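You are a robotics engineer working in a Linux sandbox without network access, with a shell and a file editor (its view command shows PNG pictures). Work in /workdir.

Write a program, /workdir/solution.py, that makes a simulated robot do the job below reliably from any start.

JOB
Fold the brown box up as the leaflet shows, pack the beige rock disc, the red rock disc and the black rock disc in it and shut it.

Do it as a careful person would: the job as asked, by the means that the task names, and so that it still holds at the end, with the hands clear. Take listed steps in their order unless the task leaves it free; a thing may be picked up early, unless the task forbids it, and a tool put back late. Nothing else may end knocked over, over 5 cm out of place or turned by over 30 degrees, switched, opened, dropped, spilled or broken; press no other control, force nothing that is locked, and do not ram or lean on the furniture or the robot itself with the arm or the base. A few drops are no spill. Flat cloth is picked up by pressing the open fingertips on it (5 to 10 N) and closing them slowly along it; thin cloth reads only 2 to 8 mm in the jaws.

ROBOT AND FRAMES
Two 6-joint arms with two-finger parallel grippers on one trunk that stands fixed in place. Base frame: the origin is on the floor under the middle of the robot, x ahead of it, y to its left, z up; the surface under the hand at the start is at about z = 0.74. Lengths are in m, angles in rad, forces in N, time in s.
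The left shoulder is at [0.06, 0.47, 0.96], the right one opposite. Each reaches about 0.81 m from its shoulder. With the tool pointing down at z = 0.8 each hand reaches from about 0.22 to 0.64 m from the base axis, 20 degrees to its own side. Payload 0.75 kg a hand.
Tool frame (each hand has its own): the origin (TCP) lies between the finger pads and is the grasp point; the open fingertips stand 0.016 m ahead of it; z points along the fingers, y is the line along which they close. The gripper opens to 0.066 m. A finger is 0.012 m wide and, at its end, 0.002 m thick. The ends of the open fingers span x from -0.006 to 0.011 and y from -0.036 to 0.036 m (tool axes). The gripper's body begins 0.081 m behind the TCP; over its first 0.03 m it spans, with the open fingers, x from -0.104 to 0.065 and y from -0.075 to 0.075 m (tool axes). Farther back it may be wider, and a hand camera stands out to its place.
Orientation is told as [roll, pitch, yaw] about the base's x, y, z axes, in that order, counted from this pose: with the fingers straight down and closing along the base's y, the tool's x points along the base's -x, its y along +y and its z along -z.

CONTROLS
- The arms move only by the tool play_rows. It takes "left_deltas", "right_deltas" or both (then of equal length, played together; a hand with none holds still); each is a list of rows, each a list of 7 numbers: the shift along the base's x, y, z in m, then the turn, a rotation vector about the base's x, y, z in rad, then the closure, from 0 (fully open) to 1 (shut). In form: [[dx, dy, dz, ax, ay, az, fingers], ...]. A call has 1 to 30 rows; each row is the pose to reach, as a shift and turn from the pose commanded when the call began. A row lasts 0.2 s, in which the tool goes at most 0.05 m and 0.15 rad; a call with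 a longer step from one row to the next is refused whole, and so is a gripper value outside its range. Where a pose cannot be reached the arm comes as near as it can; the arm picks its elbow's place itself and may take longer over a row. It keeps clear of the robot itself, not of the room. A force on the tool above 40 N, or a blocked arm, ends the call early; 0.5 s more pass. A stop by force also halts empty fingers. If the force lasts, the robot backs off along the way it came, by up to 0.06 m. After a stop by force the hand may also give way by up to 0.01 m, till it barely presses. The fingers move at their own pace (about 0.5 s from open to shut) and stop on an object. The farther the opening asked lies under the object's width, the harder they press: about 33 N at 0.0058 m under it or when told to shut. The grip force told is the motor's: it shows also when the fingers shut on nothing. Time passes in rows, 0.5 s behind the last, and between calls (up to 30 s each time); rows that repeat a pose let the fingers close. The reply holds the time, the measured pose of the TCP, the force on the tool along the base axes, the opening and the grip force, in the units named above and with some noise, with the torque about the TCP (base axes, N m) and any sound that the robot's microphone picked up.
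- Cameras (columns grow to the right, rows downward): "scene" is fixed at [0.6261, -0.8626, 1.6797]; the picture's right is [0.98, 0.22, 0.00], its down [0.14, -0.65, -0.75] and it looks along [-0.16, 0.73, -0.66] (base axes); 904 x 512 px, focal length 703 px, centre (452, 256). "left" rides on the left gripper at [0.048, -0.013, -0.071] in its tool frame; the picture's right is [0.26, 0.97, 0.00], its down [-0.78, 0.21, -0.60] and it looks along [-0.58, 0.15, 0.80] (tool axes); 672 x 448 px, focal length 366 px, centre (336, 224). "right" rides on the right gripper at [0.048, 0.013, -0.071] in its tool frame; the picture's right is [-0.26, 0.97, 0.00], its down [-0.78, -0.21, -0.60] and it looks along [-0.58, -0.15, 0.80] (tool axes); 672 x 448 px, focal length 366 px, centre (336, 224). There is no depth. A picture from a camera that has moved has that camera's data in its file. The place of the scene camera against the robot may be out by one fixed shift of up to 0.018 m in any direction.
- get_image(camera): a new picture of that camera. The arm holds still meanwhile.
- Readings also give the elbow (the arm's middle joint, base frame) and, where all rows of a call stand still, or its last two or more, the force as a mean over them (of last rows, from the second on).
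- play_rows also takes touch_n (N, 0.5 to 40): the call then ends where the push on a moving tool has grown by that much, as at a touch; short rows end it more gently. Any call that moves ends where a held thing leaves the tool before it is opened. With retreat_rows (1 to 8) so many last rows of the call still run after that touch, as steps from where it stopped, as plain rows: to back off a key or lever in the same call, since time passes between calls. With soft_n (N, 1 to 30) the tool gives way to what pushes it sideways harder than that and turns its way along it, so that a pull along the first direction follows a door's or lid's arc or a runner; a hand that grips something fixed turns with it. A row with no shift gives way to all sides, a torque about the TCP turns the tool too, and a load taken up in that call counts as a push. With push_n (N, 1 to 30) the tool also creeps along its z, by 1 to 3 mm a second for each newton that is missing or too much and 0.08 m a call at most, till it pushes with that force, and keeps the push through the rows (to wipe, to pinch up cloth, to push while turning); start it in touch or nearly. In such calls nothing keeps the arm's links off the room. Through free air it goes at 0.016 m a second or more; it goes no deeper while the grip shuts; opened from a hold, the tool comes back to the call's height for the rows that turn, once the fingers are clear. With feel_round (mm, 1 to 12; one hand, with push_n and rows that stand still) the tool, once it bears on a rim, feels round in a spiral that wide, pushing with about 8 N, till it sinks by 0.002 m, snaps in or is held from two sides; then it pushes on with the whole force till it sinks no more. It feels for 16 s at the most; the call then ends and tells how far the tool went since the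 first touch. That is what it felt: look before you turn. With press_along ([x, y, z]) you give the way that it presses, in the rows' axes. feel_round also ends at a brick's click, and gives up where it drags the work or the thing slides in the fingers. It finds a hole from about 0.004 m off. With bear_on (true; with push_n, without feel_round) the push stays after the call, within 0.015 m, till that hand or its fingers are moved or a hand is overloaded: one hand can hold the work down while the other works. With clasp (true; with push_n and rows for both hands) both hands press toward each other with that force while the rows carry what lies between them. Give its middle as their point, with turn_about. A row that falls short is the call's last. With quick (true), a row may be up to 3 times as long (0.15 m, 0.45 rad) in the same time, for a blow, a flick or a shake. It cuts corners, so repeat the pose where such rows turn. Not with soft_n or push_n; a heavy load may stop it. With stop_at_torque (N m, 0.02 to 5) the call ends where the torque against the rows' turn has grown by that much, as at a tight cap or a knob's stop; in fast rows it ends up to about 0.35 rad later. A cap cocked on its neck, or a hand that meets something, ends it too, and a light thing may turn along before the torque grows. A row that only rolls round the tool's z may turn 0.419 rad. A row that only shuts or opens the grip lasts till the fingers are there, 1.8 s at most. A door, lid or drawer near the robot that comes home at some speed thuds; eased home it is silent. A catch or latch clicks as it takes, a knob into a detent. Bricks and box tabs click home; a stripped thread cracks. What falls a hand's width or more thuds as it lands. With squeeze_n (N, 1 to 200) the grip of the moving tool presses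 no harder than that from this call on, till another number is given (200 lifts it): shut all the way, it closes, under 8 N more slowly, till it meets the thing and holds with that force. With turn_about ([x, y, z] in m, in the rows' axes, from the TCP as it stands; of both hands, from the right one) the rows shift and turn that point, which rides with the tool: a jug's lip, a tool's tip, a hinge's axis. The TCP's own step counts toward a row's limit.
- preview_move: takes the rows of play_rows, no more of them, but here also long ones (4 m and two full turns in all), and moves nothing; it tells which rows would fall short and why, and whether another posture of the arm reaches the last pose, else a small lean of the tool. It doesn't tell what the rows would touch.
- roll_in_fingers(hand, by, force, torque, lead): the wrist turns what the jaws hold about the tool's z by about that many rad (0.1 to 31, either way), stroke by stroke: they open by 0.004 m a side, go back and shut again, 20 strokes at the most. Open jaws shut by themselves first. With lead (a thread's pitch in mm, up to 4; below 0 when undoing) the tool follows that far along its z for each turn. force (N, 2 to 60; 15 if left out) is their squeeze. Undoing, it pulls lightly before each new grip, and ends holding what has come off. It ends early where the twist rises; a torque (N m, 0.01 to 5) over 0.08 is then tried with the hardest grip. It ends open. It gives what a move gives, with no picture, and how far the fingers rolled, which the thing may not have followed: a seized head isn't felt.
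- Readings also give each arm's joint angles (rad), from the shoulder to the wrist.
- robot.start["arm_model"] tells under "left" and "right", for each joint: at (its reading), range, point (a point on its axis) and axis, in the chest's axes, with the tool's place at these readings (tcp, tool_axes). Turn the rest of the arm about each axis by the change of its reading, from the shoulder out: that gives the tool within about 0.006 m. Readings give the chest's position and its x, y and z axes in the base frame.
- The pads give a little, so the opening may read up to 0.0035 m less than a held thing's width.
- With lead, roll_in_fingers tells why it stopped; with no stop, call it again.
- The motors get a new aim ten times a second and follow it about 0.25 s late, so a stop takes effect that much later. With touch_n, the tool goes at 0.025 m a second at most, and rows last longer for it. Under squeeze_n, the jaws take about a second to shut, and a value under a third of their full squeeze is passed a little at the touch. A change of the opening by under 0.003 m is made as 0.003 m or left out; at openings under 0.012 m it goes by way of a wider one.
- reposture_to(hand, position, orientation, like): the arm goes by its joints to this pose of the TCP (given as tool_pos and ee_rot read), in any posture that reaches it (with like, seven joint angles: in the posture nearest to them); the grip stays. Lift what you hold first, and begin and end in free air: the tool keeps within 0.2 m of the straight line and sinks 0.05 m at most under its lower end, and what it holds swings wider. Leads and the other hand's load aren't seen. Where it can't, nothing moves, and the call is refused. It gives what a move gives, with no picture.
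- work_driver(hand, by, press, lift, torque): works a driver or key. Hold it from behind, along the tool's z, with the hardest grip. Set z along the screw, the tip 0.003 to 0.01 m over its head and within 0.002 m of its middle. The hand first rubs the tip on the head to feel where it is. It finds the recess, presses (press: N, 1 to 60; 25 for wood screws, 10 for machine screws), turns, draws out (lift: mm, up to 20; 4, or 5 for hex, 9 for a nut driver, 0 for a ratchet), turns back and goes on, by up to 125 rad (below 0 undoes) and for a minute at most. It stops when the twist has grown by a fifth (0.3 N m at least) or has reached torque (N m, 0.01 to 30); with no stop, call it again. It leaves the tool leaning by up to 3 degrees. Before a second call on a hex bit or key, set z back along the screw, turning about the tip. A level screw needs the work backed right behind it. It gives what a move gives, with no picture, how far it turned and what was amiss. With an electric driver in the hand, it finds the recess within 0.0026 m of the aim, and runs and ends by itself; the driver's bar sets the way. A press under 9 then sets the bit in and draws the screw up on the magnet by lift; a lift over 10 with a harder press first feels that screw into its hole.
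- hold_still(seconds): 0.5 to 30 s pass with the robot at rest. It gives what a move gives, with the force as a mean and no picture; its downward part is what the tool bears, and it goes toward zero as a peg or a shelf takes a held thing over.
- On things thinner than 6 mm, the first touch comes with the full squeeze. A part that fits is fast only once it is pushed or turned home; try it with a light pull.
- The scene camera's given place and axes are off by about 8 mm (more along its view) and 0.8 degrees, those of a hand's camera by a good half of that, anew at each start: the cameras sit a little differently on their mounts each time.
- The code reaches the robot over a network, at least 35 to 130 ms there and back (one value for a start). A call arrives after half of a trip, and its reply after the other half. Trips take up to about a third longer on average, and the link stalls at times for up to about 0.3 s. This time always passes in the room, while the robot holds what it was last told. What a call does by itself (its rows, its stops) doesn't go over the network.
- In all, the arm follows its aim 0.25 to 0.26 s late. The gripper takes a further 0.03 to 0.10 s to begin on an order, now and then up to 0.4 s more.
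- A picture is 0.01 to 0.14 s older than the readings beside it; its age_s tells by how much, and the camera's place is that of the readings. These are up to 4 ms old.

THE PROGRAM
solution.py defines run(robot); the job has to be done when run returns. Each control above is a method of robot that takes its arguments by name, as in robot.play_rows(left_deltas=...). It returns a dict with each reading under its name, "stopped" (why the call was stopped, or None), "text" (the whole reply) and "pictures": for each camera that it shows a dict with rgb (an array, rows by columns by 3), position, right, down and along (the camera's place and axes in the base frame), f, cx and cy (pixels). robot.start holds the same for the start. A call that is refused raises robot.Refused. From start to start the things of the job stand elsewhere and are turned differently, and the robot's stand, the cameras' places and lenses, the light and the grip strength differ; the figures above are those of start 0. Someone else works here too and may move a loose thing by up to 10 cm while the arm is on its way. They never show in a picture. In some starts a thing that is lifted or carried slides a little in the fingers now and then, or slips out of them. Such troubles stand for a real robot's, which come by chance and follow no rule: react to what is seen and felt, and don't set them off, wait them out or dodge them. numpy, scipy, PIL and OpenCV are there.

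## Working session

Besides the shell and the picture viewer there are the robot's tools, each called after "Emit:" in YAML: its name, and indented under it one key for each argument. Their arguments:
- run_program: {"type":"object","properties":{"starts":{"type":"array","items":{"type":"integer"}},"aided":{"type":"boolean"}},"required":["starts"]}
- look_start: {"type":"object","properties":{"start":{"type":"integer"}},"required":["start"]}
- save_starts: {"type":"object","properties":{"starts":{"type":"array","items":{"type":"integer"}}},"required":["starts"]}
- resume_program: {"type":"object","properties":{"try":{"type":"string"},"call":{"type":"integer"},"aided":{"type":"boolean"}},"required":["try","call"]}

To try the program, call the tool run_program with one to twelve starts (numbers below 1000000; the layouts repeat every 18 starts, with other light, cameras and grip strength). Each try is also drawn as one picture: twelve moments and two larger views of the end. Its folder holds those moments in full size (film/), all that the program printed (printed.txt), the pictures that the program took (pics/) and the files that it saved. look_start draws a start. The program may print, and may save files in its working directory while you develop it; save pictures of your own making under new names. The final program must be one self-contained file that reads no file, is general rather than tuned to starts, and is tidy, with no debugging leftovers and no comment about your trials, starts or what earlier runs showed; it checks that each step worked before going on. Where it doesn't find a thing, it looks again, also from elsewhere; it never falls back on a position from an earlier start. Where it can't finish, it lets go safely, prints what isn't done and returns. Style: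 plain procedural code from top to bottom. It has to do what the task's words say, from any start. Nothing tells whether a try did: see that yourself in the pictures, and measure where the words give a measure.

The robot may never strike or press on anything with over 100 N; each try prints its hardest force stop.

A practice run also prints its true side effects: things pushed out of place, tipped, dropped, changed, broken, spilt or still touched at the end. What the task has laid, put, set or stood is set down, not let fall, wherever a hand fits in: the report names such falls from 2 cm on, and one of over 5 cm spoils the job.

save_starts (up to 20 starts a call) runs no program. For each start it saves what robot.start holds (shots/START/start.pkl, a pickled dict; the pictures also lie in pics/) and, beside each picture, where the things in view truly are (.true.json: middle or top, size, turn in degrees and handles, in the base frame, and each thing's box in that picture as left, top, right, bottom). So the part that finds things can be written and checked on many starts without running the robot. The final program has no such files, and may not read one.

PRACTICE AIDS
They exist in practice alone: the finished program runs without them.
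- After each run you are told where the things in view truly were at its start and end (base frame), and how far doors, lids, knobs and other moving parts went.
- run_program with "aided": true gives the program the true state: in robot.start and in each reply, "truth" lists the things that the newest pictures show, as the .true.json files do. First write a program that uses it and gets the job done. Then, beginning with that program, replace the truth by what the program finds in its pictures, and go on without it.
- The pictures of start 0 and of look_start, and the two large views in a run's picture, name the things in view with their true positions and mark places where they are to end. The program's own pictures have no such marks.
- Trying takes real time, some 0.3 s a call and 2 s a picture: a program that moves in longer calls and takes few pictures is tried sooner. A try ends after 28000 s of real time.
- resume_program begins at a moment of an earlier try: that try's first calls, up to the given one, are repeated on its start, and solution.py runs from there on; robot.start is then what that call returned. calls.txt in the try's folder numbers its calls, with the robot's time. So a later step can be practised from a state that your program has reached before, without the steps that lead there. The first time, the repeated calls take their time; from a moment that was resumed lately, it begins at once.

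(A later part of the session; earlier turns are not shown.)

Emit:
resume_program:
  try: "runs/007_start17"
  call: 28
  aided: true

```text
start 17: the program ran to its end; ended at 112 s after 73 calls; force stops 0; side effects: none; picture: runs/020_start17/film.png
truly, at the start (base frame, m): brown box middle [0.323, 0.096, 0.741], turned -53.0 degrees; rock disc middle [0.495, -0.156, 0.753], turned -60.0 degrees; brown box inside top [0.325, 0.097, 0.743], turned -53.0 degrees; rock disc middle [0.552, -0.099, 0.753], turned -45.0 degrees; rock disc middle [0.608, -0.043, 0.753], turned -30.0 degrees; brown box back wall middle [0.39, 0.147, 0.741], turned to -0.0 degrees (shut 90.0, open 0.0); brown box front wall middle [0.257, 0.046, 0.741], turned to -0.0 degrees (shut 90.0, open 0.0); brown box right side middle [0.395, 0.002, 0.741], turned to 0.0 degrees (shut 90.0, open 0.0); brown box wall top middle [0.237, 0.031, 0.741], turned to -0.0 degrees (shut 90.0, open 0.0); brown box right front ear middle [0.327, -0.049, 0.741], turned to -0.0 degrees (shut 90.0, open 0.0); brown box right back ear middle [0.461, 0.053, 0.741], turned to 0.0 degrees (shut 90.0, open 0.0); brown box left side middle [0.252, 0.19, 0.741], turned to 0.0 degrees (shut 90.0, open 0.0); brown box inner wall middle [0.218, 0.016, 0.741], turned to 0.0 degrees (shut 90.0, open 0.0); brown box lid middle [0.452, 0.194, 0.741], turned to -0.0 degrees (shut 90.0, open 0.0); brown box left back ear middle [0.318, 0.24, 0.741], turned to 0.0 degrees (shut 90.0, open 0.0); brown box left front ear middle [0.184, 0.138, 0.741], turned to -0.0 degrees (shut 90.0, open 0.0)
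truly, at the end (base frame, m): brown box middle [0.33, 0.104, 0.742], turned -54.0 degrees; rock disc middle [0.495, -0.156, 0.753], turned -60.0 degrees; brown box inside top [0.331, 0.105, 0.743], turned -54.0 degrees; rock disc middle [0.552, -0.099, 0.753], turned -45.0 degrees; rock disc middle [0.608, -0.043, 0.753], turned -30.0 degrees; brown box right front ear middle [0.329, -0.042, 0.742], turned to 0.1 degrees (shut 90.0, open 0.0); brown box inner wall middle [0.222, 0.027, 0.742], turned to 0.3 degrees (shut 90.0, open 0.0); brown box wall top middle [0.242, 0.041, 0.742], turned to 0.4 degrees (shut 90.0, open 0.0); brown box front wall middle [0.262, 0.055, 0.742], turned to -0.1 degrees (shut 90.0, open 0.0); brown box right side middle [0.398, 0.008, 0.742], turned to 0.0 degrees (shut 90.0, open 0.0); brown box right back ear middle [0.465, 0.056, 0.742], turned to 0.0 degrees (shut 90.0, open 0.0); brown box left front ear middle [0.192, 0.15, 0.742], turned to 0.1 degrees (shut 90.0, open 0.0); brown box back wall middle [0.397, 0.152, 0.742], turned to 0.0 degrees (shut 90.0, open 0.0); brown box left side middle [0.261, 0.2, 0.742], turned to 0.0 degrees (shut 90.0, open 0.0); disc tray middle [0.552, -0.099, 0.744], turned -45.0 degrees; brown box right lid wing middle [0.525, 0.111, 0.742], turned to 0.1 degrees (shut 90.0, open 0.0)
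truly, parts that move: brown box back wall turns from 90 (shut) to 0 (open) degrees: -0 at the start, -0.1 to -0 on the way, 0 at the end; brown box front wall turns from 90 (shut) to 0 (open) degrees: -0 at the start, -0.1 to -0 on the way, -0.1 at the end; brown box right side turns from 90 (shut) to 0 (open) degrees: 0 at the start, 0 to 0 on the way, 0 at the end; brown box wall top turns from 90 (shut) to 0 (open) degrees: -0 at the start, -0 to 6.4 on the way, 0.4 at the end; brown box right front ear turns from 90 (shut) to 0 (open) degrees: -0 at the start, -0 to 0.1 on the way, 0.1 at the end; brown box right back ear turns from 90 (shut) to 0 (open) degrees: 0 at the start, 0 to 0 on the way, 0 at the end; brown box left side turns from 90 (shut) to 0 (open) degrees: 0 at the start, 0 to 0 on the way, 0 at the end; brown box inner wall turns from 90 (shut) to 0 (open) degrees: 0 at the start, 0 to 6.4 on the way, 0.3 at the end
 flap': 9.6}
   15 A [-23.9   2.9] f1 [18.9  7.8] w 43.1 t 6.5 F [ 3. -0. 16.] 0.2 [-13.   3.  -8.   8.  -1. -10.] {'lid flap': 0.0}
flap 25 15
   down A [-25.6   1.7] f1 [40.4 -0.3] w 66.0 t -1.7 F [-5. -4. 31.] 0.1 [-12.   4.  -6.  39.   6. -22.] {}
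   sqz A [-25.6   2.2] f1 [33.7  0.4] w 59.4 t -1.7 F [ 2. -1. 27.] 12.3 [-13.   2.   0.  41.  -2.  -9.] {}
   3 A [-25.3   2. ] f1 [33.9  2.6] w 59.3 t 0.6 F [ 3.  0. 21.] 12.6 [-8.  2. -4. 30.  4.  2.] {'lid flap': 4.4}
   6 A [-25.6   2.4] f1 [33.3  4.6] w 59.0 t 2.1 F [ 3.  1. 21.] 15.7 [-10.   1.  -1.  27.  -2.   1.] {'lid flap': 7.1}
   9 A [-25.5   2.7] f1 [33.3  6.5] w 58.9 t 3.7 F [ 5. -0. 21.] 14.9 [-8.  3. -4. 22.  3.  6.] {'lid flap': 9.8}
   15 A [-26.    2.3] f1 [32.1  9. ] w 58.6 t 6.6 F [ 7.  2. 17.] 14.1 [-3.  3. -8.  9.  6. 16.] {'lid flap': 14.8}
   24 A [-21.2   2.3] f1 [-1.3  6. ] w 20.2 t 10.5 F [ 2. -3. 18.] 0.1 [-20.   1. -18. -16.   4.  -8.] {'lid flap': 0.1}
inner 22 9
   down A [-19.3   1.5] f1 [46.7  0. ] w 66.0 t -1.3 F [ 0.  3. 22.] 0.1 [ 15.   3.  -4. -40.  12.  18.] {}
   sqz A [-18.8   2.2] f1 [41.3  1. ] w 60.2 t -1.2 F [10. -1. 16.] 8.4 [ 15.   3.  -1. -42.   9.  17.] {}
   3 A [-18.7   1.1] f1 [41.5  2.3] w 60.2 t 1.1 F [12. -2. 14.] 8.7 [  9.   0.  -3. -29.   8.   9.] {'inner wall': 1.7, 'wall top': 2.0}
   6 A [-18.3   1.6] f1 [41.7  4.6] w 60.1 t 2.9 F [ 7. -1. 14.] 7.8 [  7.   7. -16. -22.  17.   8.] {'inner wall': 2.9, 'wall top': 3.3}
   9 A [-19.1   2.3] f1 [40.7  7.1] w 60.0 t 4.6 F [11. -2. 14.] 7.8 [  7.   6. -13. -15.  16.   4.] {'inner wall': 4.0, 'wall top': 4.4}
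   15 A [-16.8   2.2] f1 [21.4  7.5] w 38.6 t 8.0 F [ 6.  0. 16.] 0.2 [16. -1. -7. -3.  2. 11.] {'wall top': 1.1, 'inner wall': 0.9}
inner 25 15
   down A [-17.9   1.9] f1 [48.1  0.3] w 66.0 t -1.4 F [ 5.  1. 35.] 0.1 [ 12.   0.   3. -41.   0.  20.] {}
   sqz A [-18.5   1.3] f1 [40.4 -0.2] w 59.0 t -1.4 F [ 6.  1. 26.] 12.8 [ 14.  -4.   8. -40.  -3.  10.] {}
   3 A [-17.9   1.5] f1 [41.   2.6] w 58.9 t 1.1 F [10. -1. 17.] 12.6 [  8.  -2.   2. -29.   3.   3.] {'inner wall': 2.6, 'wall top': 3.1}
   6 A [-18.6   2.3] f1 [40.   5.3] w 58.7 t 3.0 F [ 9. -0. 18.] 16.3 [  9.   3.  -6. -23.   9.  -1.] {'inner wall': 3.9, 'wall top': 4.3}
   9 A [-18.2   1.3] f1 [40.3  6. ] w 58.6 t 4.5 F [10. -1. 18.] 15.6 [  5.  -3.   1. -14.   1.  -7.] {'inner wall': 4.9, 'wall top': 5.4}
   15 A [-7.6  2.3] f1 [38.5  9.1] w 46.6 t 8.4 F [ 6. -2. 16.] 9.8 [ -7.   2. -10.  -8.   8.  -1.] {'inner wall': 6.3, 'wall top': 6.4}
```

```bash
cd /workdir; ls; ls runs | tail -30; cat dev/lib.py
```

```text
dev
last.sh
pics
runs
shots
solution.py
start0
v
002_start17
003_start17
004_start0
004_start17
004_start3
005_start17
006_start17
007_start17
008_start17
009_start17
010_start17
011_start17
012_start17
013_start17
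014_start17
015_start17
016_start17
017_start17
018_start17
019_start17
020_start17
import pickle, os
from boxm import *
from scipy.optimize import least_squares
np.set_printoptions(precision=4,suppress=True,linewidth=200)
HANDS=('left','right'); SIDE={'left':1,'right':-1}
TIP=np.array([0.003,0,0.016]); OPEN=0.066
FRIC=np.array([2,13.5,5.5,2.5,2.5,2])*1e-3
GIVE=np.array([0,3,1.8,12,6,70])*1e-3
def sag(h,q):
    p,R,P,A=fk(ARM[h],q); t=np.zeros(6)
    for j,m,c in [(1,0.79,P[1]*0.3+P[2]*0.7),(2,0.32,P[2]*.45+P[3]*.55),(3,0.41,P[3]*.5+P[4]*.5),(4,0.115,P[4]+R[:,2]*0.047),(5,0.6,P[4]+R[:,2]*0.11-R[:,0]*0.01)]:
        t[:j+1]+=(np.cross(c-P[:j+1],[0,0,-9.81*m])*A[:j+1]).sum(1)
    return t*GIVE
S=dict(); LOG=[]
def Rx(a): return rodr([1,0,0],a)
def Ry(a): return rodr([0,1,0],a)
def Rz(a): return rodr([0,0,1],a)
def wrap(a): return (a+np.pi)%(2*np.pi)-np.pi
def aik(h,p,R,near=None):
    s=SIDE[h]; w=p-0.1998*R[:,2]-[0.06,0.47*s,0.96]; L1,L2,b=0.30586,0.2999,np.arctan2(0.0596,0.3)
    az=np.arctan2(w[1],w[0]); r=np.hypot(w[0],w[1]); d=np.linalg.norm(w); dd=np.clip(d,0.05,L1+L2-1e-4)
    q2=np.pi/2-np.arctan2(w[2],r)-np.arccos((L1**2+dd**2-L2**2)/(2*L1*dd))-b
    q3=np.pi-np.arccos((L1**2+L2**2-dd**2)/(2*L1*L2))+b
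    M=(Rz(az)@Ry(q2+q3-np.pi/2)).T@R@ARM[h]['R'].T
    q5=np.arccos(np.clip(M[0,0],-1,1)); a4=np.arctan2(M[1,0],-M[2,0]); a6=np.arctan2(M[0,1],M[0,2])
    q=np.array([-s*az,q2,q3,-s*a4,q5,-s*a6]); alt=np.r_[q[:3],wrap(q[3]+np.pi),-q5,wrap(q[5]+np.pi)]
    if near is not None and np.abs(alt-near).sum()<np.abs(q-near).sum(): q=alt
    rg=ARM[h]['rng']
    return q,min((q-rg[:,0]).min(),(rg[:,1]-q).min(),(L1+L2-d)*10)
def start(robot,state=None):
    S.update(robot=robot,r=robot.start,n=0)
    if state and os.path.exists(state): S.update(pickle.load(open(state,'rb')))
    else:
        S.update(cal={h:np.zeros(12) for h in HANDS},scene=np.zeros(6),ang={},box=None,grip={h:0. for h in HANDS},
          cmd={h:(np.array(robot.start[h+'_tool_pos']),R0.copy()) for h in HANDS},bias={h:np.zeros(6) for h in HANDS},last=robot.start)
        S['aim']={h:tool(h) for h in HANDS}; S['dir']={h:np.zeros(6) for h in HANDS}
        S['cmd']={h:(fk(ARM[h],joints(h)-sag(h,joints(h)))[0],R0.copy()) for h in HANDS}
def save(name):
    S['last']={k:v for k,v in S['last'].items() if k!='pictures'}
    pickle.dump({k:v for k,v in S.items() if k not in('robot','r')},open(name+'.pkl','wb')); print('SAVED',name,'t',S['last']['t'],'calls',S['n'])
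def joints(h,r=None):
    r=r or S['last']; return np.array(r[h+'_joint angles'])[J6]
def tool(h,q=None,cal=None):
    cal=S['cal'][h] if cal is None else cal
    return fk(ARM[h],(joints(h) if q is None else q)+cal[:6])[:2]
def call(name,**kw):
    r=getattr(S['robot'],name)(**kw); S['n']+=1
    if 't' in r and 'left_tool_pos' in r: S['last']=r
    return r
def picture(c):
    r=call('get_image',camera=c); pic=r['pictures'][c]; pic['name']=c; pic['truth']=r.get('truth')
    if c!='scene':
        pic['q']=joints(c); p,R,_,_=fk(ARM[c],pic['q']); c0=camof(pic); pic['mount']=(R.T@(c0[0]-p),R.T@c0[1])
    return pic
def camera(pic,cal=None):
    c=pic['name']
    if c=='scene':
        x=S['scene'] if cal is None else cal; c0=camof(pic); return c0[0]+x[:3],expm(x[3:])@c0[1]
    x=S['cal'][c] if cal is None else cal; p,R=tool(c,pic['q'],x)
    return p+R@(pic['mount'][0]+x[6:9]),R@expm(x[9:12])@pic['mount'][1]
# ---- motion
def between(a,b,step,turn=0.09):
    d=b[0]-a[0]; w=logm(b[1]@a[1].T); n=int(max(1,np.ceil(np.linalg.norm(d)/step),np.ceil(np.linalg.norm(w)/turn)))
    return [(a[0]+d*k/n,expm(w*k/n)@a[1]) for k in range(1,n+1)]
def play(paths,grips=None,ff=1.0,**kw):
    """paths: hand -> list of true TCP poses, one for each row"""
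    n=max(len(p) for p in paths.values()); plan={}
    for h,path in paths.items():
        path=list(path)+[path[-1]]*(n-len(path)); q0=aik(h,*S['aim'][h],joints(h))[0]; out=[]
        g=(grips or {}).get(h,S['grip'][h]); g=[g]*n if np.isscalar(g) else list(g)+[g[-1]]*(n-len(g))
        for T,gk in zip(path,g):
            q,room=aik(h,*T,q0)
            if room<0: print('!! out of reach',h,T[0],q,room)
            S['dir'][h]=np.clip(S['dir'][h]+(q-q0)/0.003,-1,1); q0=q
            out.append((fk(ARM[h],q-S['cal'][h][:6]-sag(h,q)+S['bias'][h]+ff*FRIC*S['dir'][h])[:2],gk,T))
        plan[h]=out
    for i in range(0,n,30):
        rows={}
        for h,out in plan.items():
            p0,Ra=S['cmd'][h]; rows[h+'_deltas']=[[*map(float,C[0]-p0),*map(float,logm(C[1]@Ra.T)),float(g)] for C,g,_ in out[i:i+30]]
        r=call('play_rows',**rows,**kw)
        for h,out in plan.items(): S['cmd'][h],S['grip'][h],S['aim'][h]=out[:i+30][-1]
        if not r['stopped']:
            for h in HANDS: LOG.append((h,aik(h,*S['cmd'][h],joints(h))[0],joints(h),np.r_[r[h+'_ft_force'],r[h+'_torque']],S['dir'][h].copy(),S.get('tag',''),np.array(r[h+'_tool_pos'])))
        extra=[l for l in r['text'].split('\n') if not l.startswith(('t:','left_','right_','chest','left joints','right joints','stops so far','stopped in'))]
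        if r['stopped'] or extra: print('  >>',r['stopped'],extra)
        if r['stopped']:
            for h in plan: S['cmd'][h]=fk(ARM[h],joints(h))[:2]; S['aim'][h]=tool(h)
            break
    return r
def go(h,T,grip=None,step=0.035,**kw):
    path=between(S['aim'][h],T,step)
    return play({h:path+[T]*1},None if grip is None else {h:grip},**kw)
def err(h):
    p,R=tool(h); return p-S['aim'][h][0]
def qerr(h): return aik(h,*S['aim'][h],joints(h))[0]-S['cal'][h][:6]-joints(h)
def learn(h,gain=0.5):
    S['bias'][h]=S['bias'][h]+gain*np.clip(qerr(h),-0.02,0.02)
def settle(h,tol=0.0012,n=3):
    for k in range(n):
        if np.linalg.norm(err(h))<tol: break
        e=qerr(h); d=S['dir'][h]; new=np.where(abs(e)>0.002,np.sign(e),d)
        S['bias'][h]=S['bias'][h]+0.7*np.where(new*d>0,e,0.5*e); S['dir'][h]=new
        play({h:[S['aim'][h]]*2})
    return err(h)
# ---- box frame
def B(p):
    b=S['box']; return Rz(b[2])@np.asarray(p,float)+[b[0],b[1],0.74]
def toB(p):
    b=S['box']; return Rz(-b[2])@(p-[b[0],b[1],0.74])
def dirB(v): return Rz(S['box'][2])@np.asarray(v,float)
def axes(z,y):
    z=unit(z); y=unit(np.asarray(y,float)-z*np.dot(y,z)); return np.c_[np.cross(y,z),y,z]
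def lean(az,tilt):
    a,t=np.radians([az,tilt]); return np.array([np.cos(a)*np.sin(t),np.sin(a)*np.sin(t),-np.cos(t)])
def hdir(az): a=np.radians(az); return np.array([np.cos(a),np.sin(a),0])
def at(p,R,y=0):
    """pose with the fingertip (at tool y) on the box point p; R in box axes"""
    Rw=Rz(S['box'][2])@R; return B(p)-Rw@(TIP+[0,y,0]),Rw
def tipB(h,y=0):
    p,R=tool(h); return toB(p+R@(TIP+[0,y,0]))
def true_state(pic,show=True):
    out={}
    for t in pic['truth'] or []:
        if 'now' in t: out[t['name'][10:]]=t['now']
        if t['name']=='brown box': out['box']=t['centre']+[t['yaw'],t['tilt']]
    if show: print('   truth',{k:v for k,v in out.items() if k=='box' or abs(v)>0.5})
    return out
# ---- calibration
def calibrate(pics):
    F=frames(S['box'],{}); obs=[]; b0=np.array(S['box'])
    for pic in pics:
        cam,O,res,H=pnp(pic,coarse(pic,camera(pic),F),F)
        if H is None or len(O)<60 or np.median(abs(res))>0.5: print('bad view',pic['name'],len(O)); continue
        C=np.linalg.inv(H)*1.0+np.diag([0.0004**2]*3+[0.0015**2]*3)
        obs.append((pic,cam,np.linalg.cholesky(np.linalg.inv(C)).T))
    sig=np.r_[[0.03,0.015,0.02,0.05,0.03,0.04,.004,.004,.004,.007,.007,.002]*2,[.02]*3,[.015]*3,1,1,1]
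    def res(x):
        Q=Rz(x[32]); o=np.r_[b0[:2],0]; out=[]
        for pic,cam,W in obs:
            c=camera(pic,{'left':x[:12],'right':x[12:24],'scene':x[24:30]}[pic['name']])
            out.append(W@np.r_[Q.T@(c[0]-o-[x[30],x[31],0])+o-cam[0],logm(Q.T@c[1]@cam[1].T)])
        return np.r_[np.concatenate(out),x/sig]
    x=least_squares(res,np.zeros(33),loss='soft_l1',f_scale=2,x_scale=sig).x
    S['cal']={'left':x[:12],'right':x[12:24]}; S['scene']=x[24:30]; S['box']=b0+x[30:]
    print('calibrated',len(obs),'rms',np.sqrt(np.mean(res(x)[:-33]**2)),'box',S['box'][:2],np.degrees(S['box'][2]))
    for h in HANDS: S['aim'][h]=fk(ARM[h],aik(h,*S['aim'][h],joints(h))[0]+S['cal'][h][:6])[:2]; print(h,np.degrees(x[:6] if h=='left' else x[12:18]))
PARK={'left':np.array([0.33,0.36,1.05]),'right':np.array([0.35,-0.36,1.05])}
def path_ok(h,a,b,q):
    for T in between(a,b,0.03):
        q,room=aik(h,*T,q)
        if room<0.08 or q[4]<0.25: return None
    return q
def survey(nv=8):
    play({h:between(S['aim'][h],(PARK[h],R0),0.035) for h in HANDS})
    pics=[picture('scene')]; b=true_state(pics[0])['box']; S['box']=np.array([b[0],b[1],np.radians(b[3])])
    rng=np.random.default_rng(1); c=B([0,0,0]); Y=dirB([0,1,0])
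    for h in HANDS:
        n=0; s=SIDE[h]; cam=np.array([0.048,-0.013*s,-0.071]); look=unit(unit([-0.577,0.153*s,0.802])-0.2*np.array([-.776,.205*s,-.596]))
        while n<nv:
            R=Rz(rng.uniform(-1.2,1.2)+(0.2 if s>0 else 0.9))@rpy([rng.uniform(-.6,.6),rng.uniform(-.4,.7),0])
            p=c+Y*rng.uniform(0,0.1)-R@look*rng.uniform(0.2,0.32)-R@cam
            if p[2]<0.82 or p[0]<0.25 or (p-R[:,2]*0.12)[0]<0.28 or (p-c)@Y>0.15 or (p-R[:,2]*0.15-c)@Y>0.15: continue
            if path_ok(h,S['aim'][h],(p,R),joints(h)) is None: continue
            go(h,(p,R)); e0=err(h); pics.append(picture(h)); n+=1
            print(h,'err',e0*1e3,S['bias'][h]*1e3); learn(h,0.35)
        go(h,(PARK[h],R0))
    calibrate(pics)
def truebox(pic):
    """box pose from truth pivots (finer than the rounded yaw)"""
    T={t['name']:t for t in pic['truth']}; A=[];Bv=[]
    for n,p in (('brown box',(0,0)),('brown box right side',(.0965,0)),('brown box left side',(-.0965,0)),('brown box front wall',(0,-.0615)),('brown box back wall',(0,.0615))):
        if n in T: A.append(p); Bv.append(T[n].get('pivot',T[n]['centre'])[:2])
    A=np.array(A);Bv=np.array(Bv); a=A-A.mean(0); b=Bv-Bv.mean(0)
    y=np.arctan2((a[:,0]*b[:,1]-a[:,1]*b[:,0]).sum(),(a*b).sum()) if len(A)>2 else np.radians(T['brown box']['yaw'])
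    return np.r_[Bv.mean(0)-Rz(y)[:2,:2]@A.mean(0),y]
def show(h,tag='',cam='scene',y=0,upd=False):
    st=''
    if cam:
        pic=picture(cam); st=true_state(pic,False); st={k:v for k,v in st.items() if k=='box' or abs(v)>0.5}
        if upd: S['box']=truebox(pic)+S.get('boxoff',0)
    print(S['n'],tag,h[0],'tip',np.round(tipB(h,y)*1e3,1),'err',np.round(Rz(-S['box'][2])@err(h)*1e3,1),'F',np.round(Rz(-S['box'][2])@S['last'][h+'_ft_force'],1),st)
    return st
# ---- motion, second version: rows carry a grip and a force
STIFF=np.array([57,265,227,15,55,12.])
TH=0.0026
def Step(T,grip=None,F=None,y=0): return dict(T=T,grip=grip,F=F,y=y)
def rows_between(a,b):
    return between(a,b,0.048,0.145)
def drive(paths,**kw):
    n=max(len(p) for p in paths.values()); plan={h:[] for h in paths}; prev={h:S['cmd'][h] for h in paths}
    S.setdefault('spring',{}); S.setdefault('load',{})
    qn={h:aik(h,*S['aim'][h],joints(h))[0] for h in paths}; g=dict(S['grip'])
    for k in range(n):
        C={}
        for h,path in paths.items():
            s=path[min(k,len(path)-1)]; s=s if isinstance(s,dict) else Step(s)
            q,room=aik(h,*s['T'],qn[h])
            if room<0: print('!! out of reach',h,s['T'][0],q,room)
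            qs=q.copy()
            if s['F'] is not None:
                p,R,P,A=fk(ARM[h],q); qs+=jac(p+R@(TIP+[0,s['y'],0]),P,A)[:3].T@s['F']/STIFF
            S['dir'][h]=np.clip(S['dir'][h]+(qs-S['spring'].get(h,qn[h]))/0.003,-1,1); S['spring'][h]=qs; qn[h]=q
            C[h]=fk(ARM[h],qs-S['cal'][h][:6]-sag(h,q)+S['bias'][h]+FRIC*S['dir'][h])[:2]
            if s['grip'] is not None: g[h]=s['grip']
            S['aim'][h]=s['T']; S['load'][h]=s
        m=max(len(rows_between(prev[h],C[h])) for h in paths)
        for h in paths:
            d=C[h][0]-prev[h][0]; w=logm(C[h][1]@prev[h][1].T)
            plan[h]+=[((prev[h][0]+d*i/m,expm(w*i/m)@prev[h][1]),g[h]) for i in range(1,m+1)]; prev[h]=C[h]
    n=len(next(iter(plan.values())))
    for i in range(0,n,30):
        rows={}
        for h,out in plan.items():
            p0,Ra=S['cmd'][h]; rows[h+'_deltas']=[[*map(float,C[0]-p0),*map(float,logm(C[1]@Ra.T)),float(np.clip(gk,0,1))] for C,gk in out[i:i+30]]
        r=call('play_rows',**rows,**kw)
        for h,out in plan.items(): S['cmd'][h],S['grip'][h]=out[:i+30][-1]
        extra=[l for l in r['text'].split('\n') if not l.startswith(('t:','left_','right_','chest','left joints','right joints','stops so far','stopped in'))]
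        if r['stopped'] or extra: print('  >>',r['stopped'],extra)
        if r['stopped']:
            for h in plan: S['cmd'][h]=fk(ARM[h],joints(h)-sag(h,joints(h)))[:2]; S['aim'][h]=tool(h); S['spring'].pop(h); S['load'][h]=Step(S['aim'][h])
            break
    return r
def move(h,T,grip=None,step=0.035,F=None,y=0,**kw):
    return drive({h:[Step(t,grip,F,y) for t in between(S['aim'][h],T,step)+[T]]},**kw)
def trim(h,tol=0.0012,n=3):
    for k in range(n):
        if np.linalg.norm(err(h))<tol: break
        e=np.clip(qerr(h),-0.02,0.02); d=S['dir'][h]; new=np.where(abs(e)>0.002,np.sign(e),d)
        S['bias'][h]=S['bias'][h]+0.7*np.where(new*d>0,e,0.5*e); S['dir'][h]=new
        drive({h:[S['aim'][h]]*2})
    return err(h)
def sync(h):
    p,R=S['cmd'][h]; call('reposture_to',hand=h,position=list(map(float,p)),orientation=list(map(float,Rot.from_matrix(R@R0.T).as_euler('xyz'))))
def width(h): return S['last'][h+'_grip_width']
def tilt_of(h):
    y=tool(h)[1][:,1]; return np.degrees(np.arcsin(y[2]))
```

```bash
cd /workdir; cat solution.py; cat dev/kin.py; cat dev/boxm.py
```

```text
import sys; sys.path.insert(0,'/workdir/dev')
from lib import *
def pinch_pose(h,hinge,out,a,tilt,w,s,z=TH):
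    t=np.radians(tilt); up=np.array([0,0,1.]); u=out*np.cos(t)+up*np.sin(t); zz=out*np.sin(t)-up*np.cos(t)
    R=axes(zz,s*u); y=-s*(w/2+(0.002 if tilt>0 else 0.001))
    return at(hinge-out*a+up*z,R,y),y
def pinch_lift(h,name,hinge,out,L,N=22,H=10,top=45,t0=-3.5):
    hinge=np.array(hinge,float); out=np.array(out,float); a=0.061-L
    s=max((1,-1),key=lambda s:-abs(aik(h,*pinch_pose(h,hinge,out,a,0,OPEN,s)[0])[0][5]))
    P=lambda t,w,z=TH:pinch_pose(h,hinge,out,a+0.001,t,w,s,z)
    print(name,N,H)
    move(h,P(t0,OPEN,0.07)[0],0); S['box']=truebox(picture('scene')); move(h,P(t0,OPEN,0.012)[0],step=0.02); learn(h); trim(h)
    def rep(tag,cam='scene'):
        w=width(h); st=true_state(picture(cam),False) if cam else {}
        f=lambda p:np.array([(p-hinge)@out,p[2]])*1e3
        print('  ',tag,'A',f(tipB(h,-s*w/2)).round(1),'f1',f(tipB(h,s*w/2)).round(1),'w %.1f'%(w*1e3),'t %.1f'%(s*tilt_of(h)),'F',(Rz(-S['box'][2])@S['last'][h+'_ft_force']).round(0),S['last'][h+'_finger_force'],(qerr(h)*1e3).round(0),{k:v for k,v in st.items() if name in k or 'top' in k and v>1})
    F=np.array([0,0,-N]); T,y=P(t0,OPEN)
    drive({h:[Step(t) for t in between(S['aim'][h],T,0.003)]+[Step(T,0,F*k,y) for k in (0.3,0.6,1,1)]}); rep('down',None)
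    T,y=P(t0,0.060); drive({h:[Step(T,1,F,y)]*5},squeeze_n=H); rep('sqz',None)
    w0=width(h); a1=w0-L; th0=0
    for th1 in (3,6,9,15,24,33,top):
        rows=[]
        for th in np.radians(np.arange(th0+1.5,th1+.1,1.5)):
            e=np.array([a1+L*np.cos(th),L*np.sin(th)-TH]); T,y=P(np.degrees(np.arctan2(e[1],e[0])),np.linalg.norm(e)); rows.append(Step(T,1,F,y))
        drive({h:rows}); rep('%d'%th1); th0=th1
        if width(h)<np.linalg.norm(e)-0.008: break
    drive({h:[Step(P(np.degrees(np.arctan2(e[1],e[0])),OPEN)[0],0,F*0.3,y)]*2},squeeze_n=200)
    move(h,P(15,OPEN,0.07)[0],0)
    return th1==top
def run(robot):
    start(robot,'/workdir/runs/007_start17/cal.pkl')
    for h in HANDS: sync(h); S['bias'][h]*=0
    pinch_lift('left','flap',[0,0.218,0],[0,1,0],0.0345,H=9) or pinch_lift('left','flap',[0,0.218,0],[0,1,0],0.0345,H=15,N=25)
    pinch_lift('left','inner',[0.083,-0.1114,0],[0,-1,0],0.0416,H=9) or pinch_lift('left','inner',[0.083,-0.1114,0],[0,-1,0],0.0416,H=15,N=25)
import numpy as np
from scipy.spatial.transform import Rotation as Rot
R0=np.diag([-1.,1,-1])
def rpy(a): return Rot.from_euler('xyz',a).as_matrix()@R0
def expm(w): return Rot.from_rotvec(w).as_matrix()
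def logm(R): return Rot.from_matrix(R).as_rotvec()
def unit(v): v=np.asarray(v,float); return v/np.linalg.norm(v)
J6=[0,1,3,4,5,6]
def nominal(h):
    s=1 if h=='left' else -1; y=0.47*s
    return dict(at=np.array([0,0,np.pi/2,0,0,0]),pt=np.array([[.06,y,.912],[.06,y,.96],[.1196,y,1.26],[.3196,y,1.26],[.4195,y,1.26],[.5242,y,1.26]]),
      ax=np.array([[0,0,-s],[0,1,0],[0,1,0],[-s,0,0],[0,1,0],[-s,0,0]],float),tcp=np.array([.6193,y,1.26]),R=np.array([[0,0,1.],[0,1,0],[-1,0,0]]),
      rng=np.array([[-3.05,3.05],[-1.815,1.2217],[.035,3.106],[-3.05,3.05],[-1.8326,2.199],[-3.05,3.05]]))
ARM={h:nominal(h) for h in ('left','right')}
def rodr(a,t):
    K=np.array([[0,-a[2],a[1]],[a[2],0,-a[0]],[-a[1],a[0],0]])
    return np.eye(3)+np.sin(t)*K+(1-np.cos(t))*K@K
def fk(m,q):
    R=np.eye(3); t=np.zeros(3); P=[];A=[]
    for j in range(6):
        p=R@m['pt'][j]+t; a=R@m['ax'][j]; P.append(p);A.append(a)
        Q=rodr(a,q[j]-m['at'][j]); R=Q@R; t=Q@(t-p)+p
    return R@m['tcp']+t,R@m['R'],np.array(P),np.array(A)
def jac(p,P,A): return np.vstack([np.cross(A,p-P).T,A.T])
def ik(m,p,R,q=None,it=60):
    q=(np.array([.9,.4,1.2,0,1.5,.9]) if q is None else q).copy()
    for _ in range(it):
        pp,RR,P,A=fk(m,q); e=np.r_[p-pp,0.2*logm(R@RR.T)]
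        if np.linalg.norm(e)<1e-5: break
        J=jac(pp,P,A); J[3:]*=0.2
        d=J.T@np.linalg.solve(J@J.T+1e-4*np.eye(6),e); d*=min(1,0.4/np.abs(d).max())
        q=np.clip(q+d,m['rng'][:,0],m['rng'][:,1])
    return q,np.linalg.norm(e)
import cv2
from scipy import ndimage
from kin import *
HALF=0.0013
def mir(half): return half+[(-x,y) for x,y in half[::-1]]
def panels():
    P={}
    P['base']=(None,None,None,mir([(96.5,-61.5),(96.5,61.5)]))
    P['front']=('base',(0,-61.5),(-1,0),mir([(97.8,-104.7),(97.8,-64),(96.5,-61.5)]))
    P['top']=('front',(0,-104.7),(-1,0),mir([(94.5,-111.4),(94.5,-104.7)]))
    P['inner']=('top',(0,-111.4),(-1,0),mir([(36.5,-153),(37.5,-155.6),(69,-155.6),(70,-152.9),(92.3,-152.9),(94.5,-111.4)]))
    P['back']=('base',(0,61.5),(1,0),mir([(96.5,61.5),(96.5,104.7)]))
    P['lid']=('back',(0,104.7),(1,0),mir([(92.6,104.7),(92.6,218.1)]))
    P['flap']=('lid',(0,218),(1,0),mir([(86.8,218.1),(75.6,252.5)]))
    for n,s in (('right',1),('left',-1)):
        f=lambda pts:[(s*x,y) for x,y in pts][::s]
        P[n]=('base',(s*96.5,0),(0,-s),f([(96.5,-58.3),(139.8,-58.3),(139.8,58.3),(96.5,58.3)]))
        P[n+' front ear']=(n,(0,-58.3),(-1,0),f([(99.6,-114),(128,-114),(138,-94.5),(138,-58.3),(99.6,-58.3)]))
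        P[n+' back ear']=(n,(0,58.3),(1,0),f([(99.4,58.3),(138,58.3),(138,89),(127.7,108.7),(99.4,108.7)]))
        P[n+' wing']=('lid',(s*92,0),(0,-s),f([(92.6,110.9),(99,112.2),(106,117),(113,124.5),(120,135),(126.9,148.8),(126.9,197.7),(92.6,211.4)]))
    return {k:(v[0],None if v[1] is None else np.r_[v[1],0]/1000,None if v[1] is None else np.r_[v[2],0.],np.array(v[3],float)/1000) for k,v in P.items()}
PAN=panels()
SLOTS=[np.array([(s*x,y) for x,y in [(35,-57.2),(35,-52.8),(71.5,-52.8),(71.5,-57.2)]][::s])/1000 for s in (1,-1)]
def frames(pose,ang):
    R=rodr([0,0,1],pose[2]); F={'base':(R,np.array([pose[0],pose[1],0.74+HALF]))}
    for k,(par,pt,ax,_) in PAN.items():
        if par:
            Q=rodr(ax,ang.get(k,0)); R,t=F[par]; F[k]=(R@Q,t+R@(pt-Q@pt))
    return F
def samples(step=0.004):
    S={}
    for k,v in PAN.items():
        out=[]
        for poly in [v[3]]+(SLOTS if k=='base' else []):
            for i,(a,b) in enumerate(zip(poly,np.roll(poly,-1,0))):
                L=np.linalg.norm(b-a); n=int(L/step)
                if L<0.006: continue
                d=(b-a)/L
                for u in (np.arange(n)+.5)/n: out.append(np.r_[a+(b-a)*u,0,d[1],-d[0],0,d,0,i if poly is v[3] else 100+i,u])
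        S[k]=np.array(out)
    return S
SAM=samples()
def camof(pic): return np.array(pic['position'],float),Rot.from_matrix(np.array([pic['right'],pic['down'],pic['along']]).T).as_matrix()
def proj(pic,cam,P):
    Q=(P-cam[0])@cam[1]; z=np.maximum(Q[...,2:],0.01)
    return Q[...,:2]/z*pic['f']+[pic['cx']-.5,pic['cy']-.5]
def lift(poly,z): return np.c_[poly,np.full(len(poly),z)]
def mask(pic,cam,F):
    M=np.zeros(pic['rgb'].shape[:2],np.uint8)
    pix=lambda k,p,z:np.round(np.clip(proj(pic,cam,lift(p,z)@F[k][0].T+F[k][1]),-4000,4000)*8).astype(np.int32)
    for k,v in PAN.items():
        a,b=pix(k,v[3],HALF),pix(k,v[3],-HALF)
        for p in (a,b): cv2.fillPoly(M,[p],1,shift=3)
        if k=='base':
            for s in SLOTS: cv2.fillPoly(M,[pix(k,s,0)],0,shift=3)
    return M
def feat(pic):
    if 'hue' not in pic:
        I=cv2.GaussianBlur(pic['rgb'].astype('f4'),(0,0),0.7)
        pic['hue']=np.log((I[...,0]+6)/(I[...,1]+6)); pic['val']=I.mean(2)
    return pic['hue'],pic['val']
def samp(I,uv): return cv2.remap(I,uv[...,0].astype('f4'),uv[...,1].astype('f4'),cv2.INTER_LINEAR,borderMode=cv2.BORDER_REPLICATE)
def outline(pic,cam,F):
    M=mask(pic,cam,F).astype('f4'); out=[]
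    for ki,(k,S) in enumerate(SAM.items()):
        R,t=F[k]; c=(cam[0]-t)@R; v=c-S[:,:3]
        P=S[:,:3].copy(); P[:,2]=HALF*np.sign(v[:,2])*np.where((v*S[:,3:6]).sum(1)>0,-1,1)
        W=P@R.T+t; uv=proj(pic,cam,W)
        d=proj(pic,cam,W+1e-3*S[:,6:9]@R.T)-uv; n=np.c_[d[:,1],-d[:,0]]*-np.sign(c[2]); n/=np.linalg.norm(n,axis=1)[:,None]+1e-9
        out.append(np.c_[np.full(len(P),ki),P,uv,n,((W-cam[0])@cam[1][:,2]),S[:,9:]])
    O=np.vstack(out); H,W=M.shape; uv,n=O[:,4:6],O[:,6:8]
    m=samp(M,uv[:,None]+n[:,None]*np.array([-2,2.2,3.5])[:,None])
    return O[(uv[:,0]>4)&(uv[:,0]<W-5)&(uv[:,1]>4)&(uv[:,1]<H-5)&(O[:,8]>0.03)&(m[:,0]>.5)&(m[:,1]<.5)&(m[:,2]<.5)]
def measure(pic,O,rng):
    hue,val=feat(pic); s=np.arange(-rng-3,rng+3.1,0.5)
    uv=O[:,None,4:6]+O[:,None,6:8]*s[:,None]
    h=samp(hue,uv); v=samp(val,uv)
    g=h[:,:-6]-h[:,6:]; g[:,:3]=0; g[:,-3:]=0
    lo=np.minimum(v[:,:-6],v[:,6:]); g=g*(lo>45)*(h[:,6:]<pic.get('green',0.0))
    i=np.argmax(g*(1-0.3*np.abs(s[3:-3])/(rng+3)),1); r=np.arange(len(O))
    idx=np.clip(i[:,None]+np.arange(-2,9),0,len(s)-1); w=h[r[:,None],idx]
    hi,lw=w[:,0],w[:,-1]; fr=np.clip((w-lw[:,None])/np.maximum(hi-lw,1e-3)[:,None],0,1)
    off=s[idx[:,0]]+0.5*(fr.sum(1)-0.5)
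    return off,(g[r,i]>0.15)&(hi-lw>0.15)
NAMES=list(PAN)
def world(O,F):
    Rs=np.array([F[k][0] for k in NAMES]); ts=np.array([F[k][1] for k in NAMES]); i=O[:,0].astype(int)
    return np.einsum('nij,nj->ni',Rs[i],O[:,1:4])+ts[i]
def coarse(pic,cam,F,R=45):
    hue,val=feat(pic); O=outline(pic,cam,F); card=np.where(val>45,np.tanh(hue*8),0).astype('f4')
    g=np.radians(np.arange(-9,9.1,0.75)); W=np.array([(a,b,c) for a in g for b in g for c in np.radians(np.arange(-9,9.1,3))])
    Rs=Rot.from_rotvec(W).as_matrix(); O=O[::2]; c0=[pic['cx']-.5,pic['cy']-.5]; sc=0
    for s in (-1,1):
        ray=np.c_[(O[:,4:6]+6*s*O[:,6:8]-c0)/pic['f'],np.ones(len(O))]; Q=ray@Rs
        uv=Q[...,:2]/Q[...,2:]*pic['f']+c0
        sc=sc-s*cv2.remap(card,uv[...,0].astype('f4'),uv[...,1].astype('f4'),cv2.INTER_NEAREST).sum(1)
    return cam[0],cam[1]@Rs[np.argmax(sc)]
def pnp(pic,cam,F,rngs=(12,8,5,3,2,2)):
    for rng in rngs:
        O=outline(pic,cam,F); off,ok=measure(pic,O,rng); O,off=O[ok],off[ok]
        if len(O)<20: return cam,O,off,None
        W=world(O,F); tg=(O[:,4:6]*O[:,6:8]).sum(1)+off
        res=lambda c:(proj(pic,c,W)*O[:,6:8]).sum(1)-tg
        mv=lambda c,x:(c[0]+x[:3],expm(x[3:])@c[1])
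        for it in range(4):
            r=res(cam); J=np.array([(res(mv(cam,e*1e-5))-r)/1e-5 for e in np.eye(6)]).T
            w=1/(1+(r/(0.3*rng))**2); H=J.T@(J*w[:,None])
            cam=mv(cam,-np.linalg.solve(H+np.diag([1e4]*3+[1e3]*3)*rng,J.T@(w*r)))
    return cam,O,res(cam),H
def draw(pic,cam,F,O=None,r=None,sc=1):
    im=cv2.resize(pic['rgb'],None,fx=sc,fy=sc,interpolation=cv2.INTER_CUBIC)
    for k,v in PAN.items():
        cv2.polylines(im,[np.round((np.clip(proj(pic,cam,lift(v[3],HALF)@F[k][0].T+F[k][1]),-3000,3000)+.5)*sc*8-4).astype(np.int32)],True,(0,0,255),1,cv2.LINE_AA,3)
    if O is not None:
        for o,x in zip(O,r): cv2.circle(im,tuple(np.round((o[4:6]+.5)*sc).astype(int)),1,(255,0,0) if abs(x)>1 else (255,255,0),-1)
    return im
```

View /workdir/start0/pics/000_scene.png

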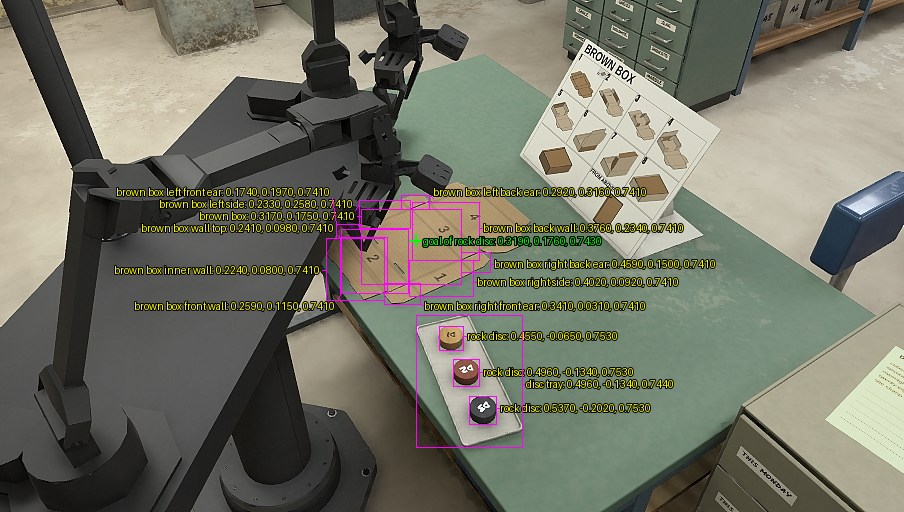

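```bash
cd /workdir; ls v | head -80; cat shots/17/*scene*.true.json 2>/dev/null | head -150; ls shots/17 shots/17/*
```

```text
a.png
b.png
leaf.png
scenes0.png
scenes1.png
scenes2.png
shots/17/start.pkl

shots/17:
pics
start.pkl

shots/17/pics:
000_left.json
000_left.png
000_left.true.json
000_right.json
000_right.png
000_right.true.json
000_scene.json
000_scene.png
000_scene.true.json
```

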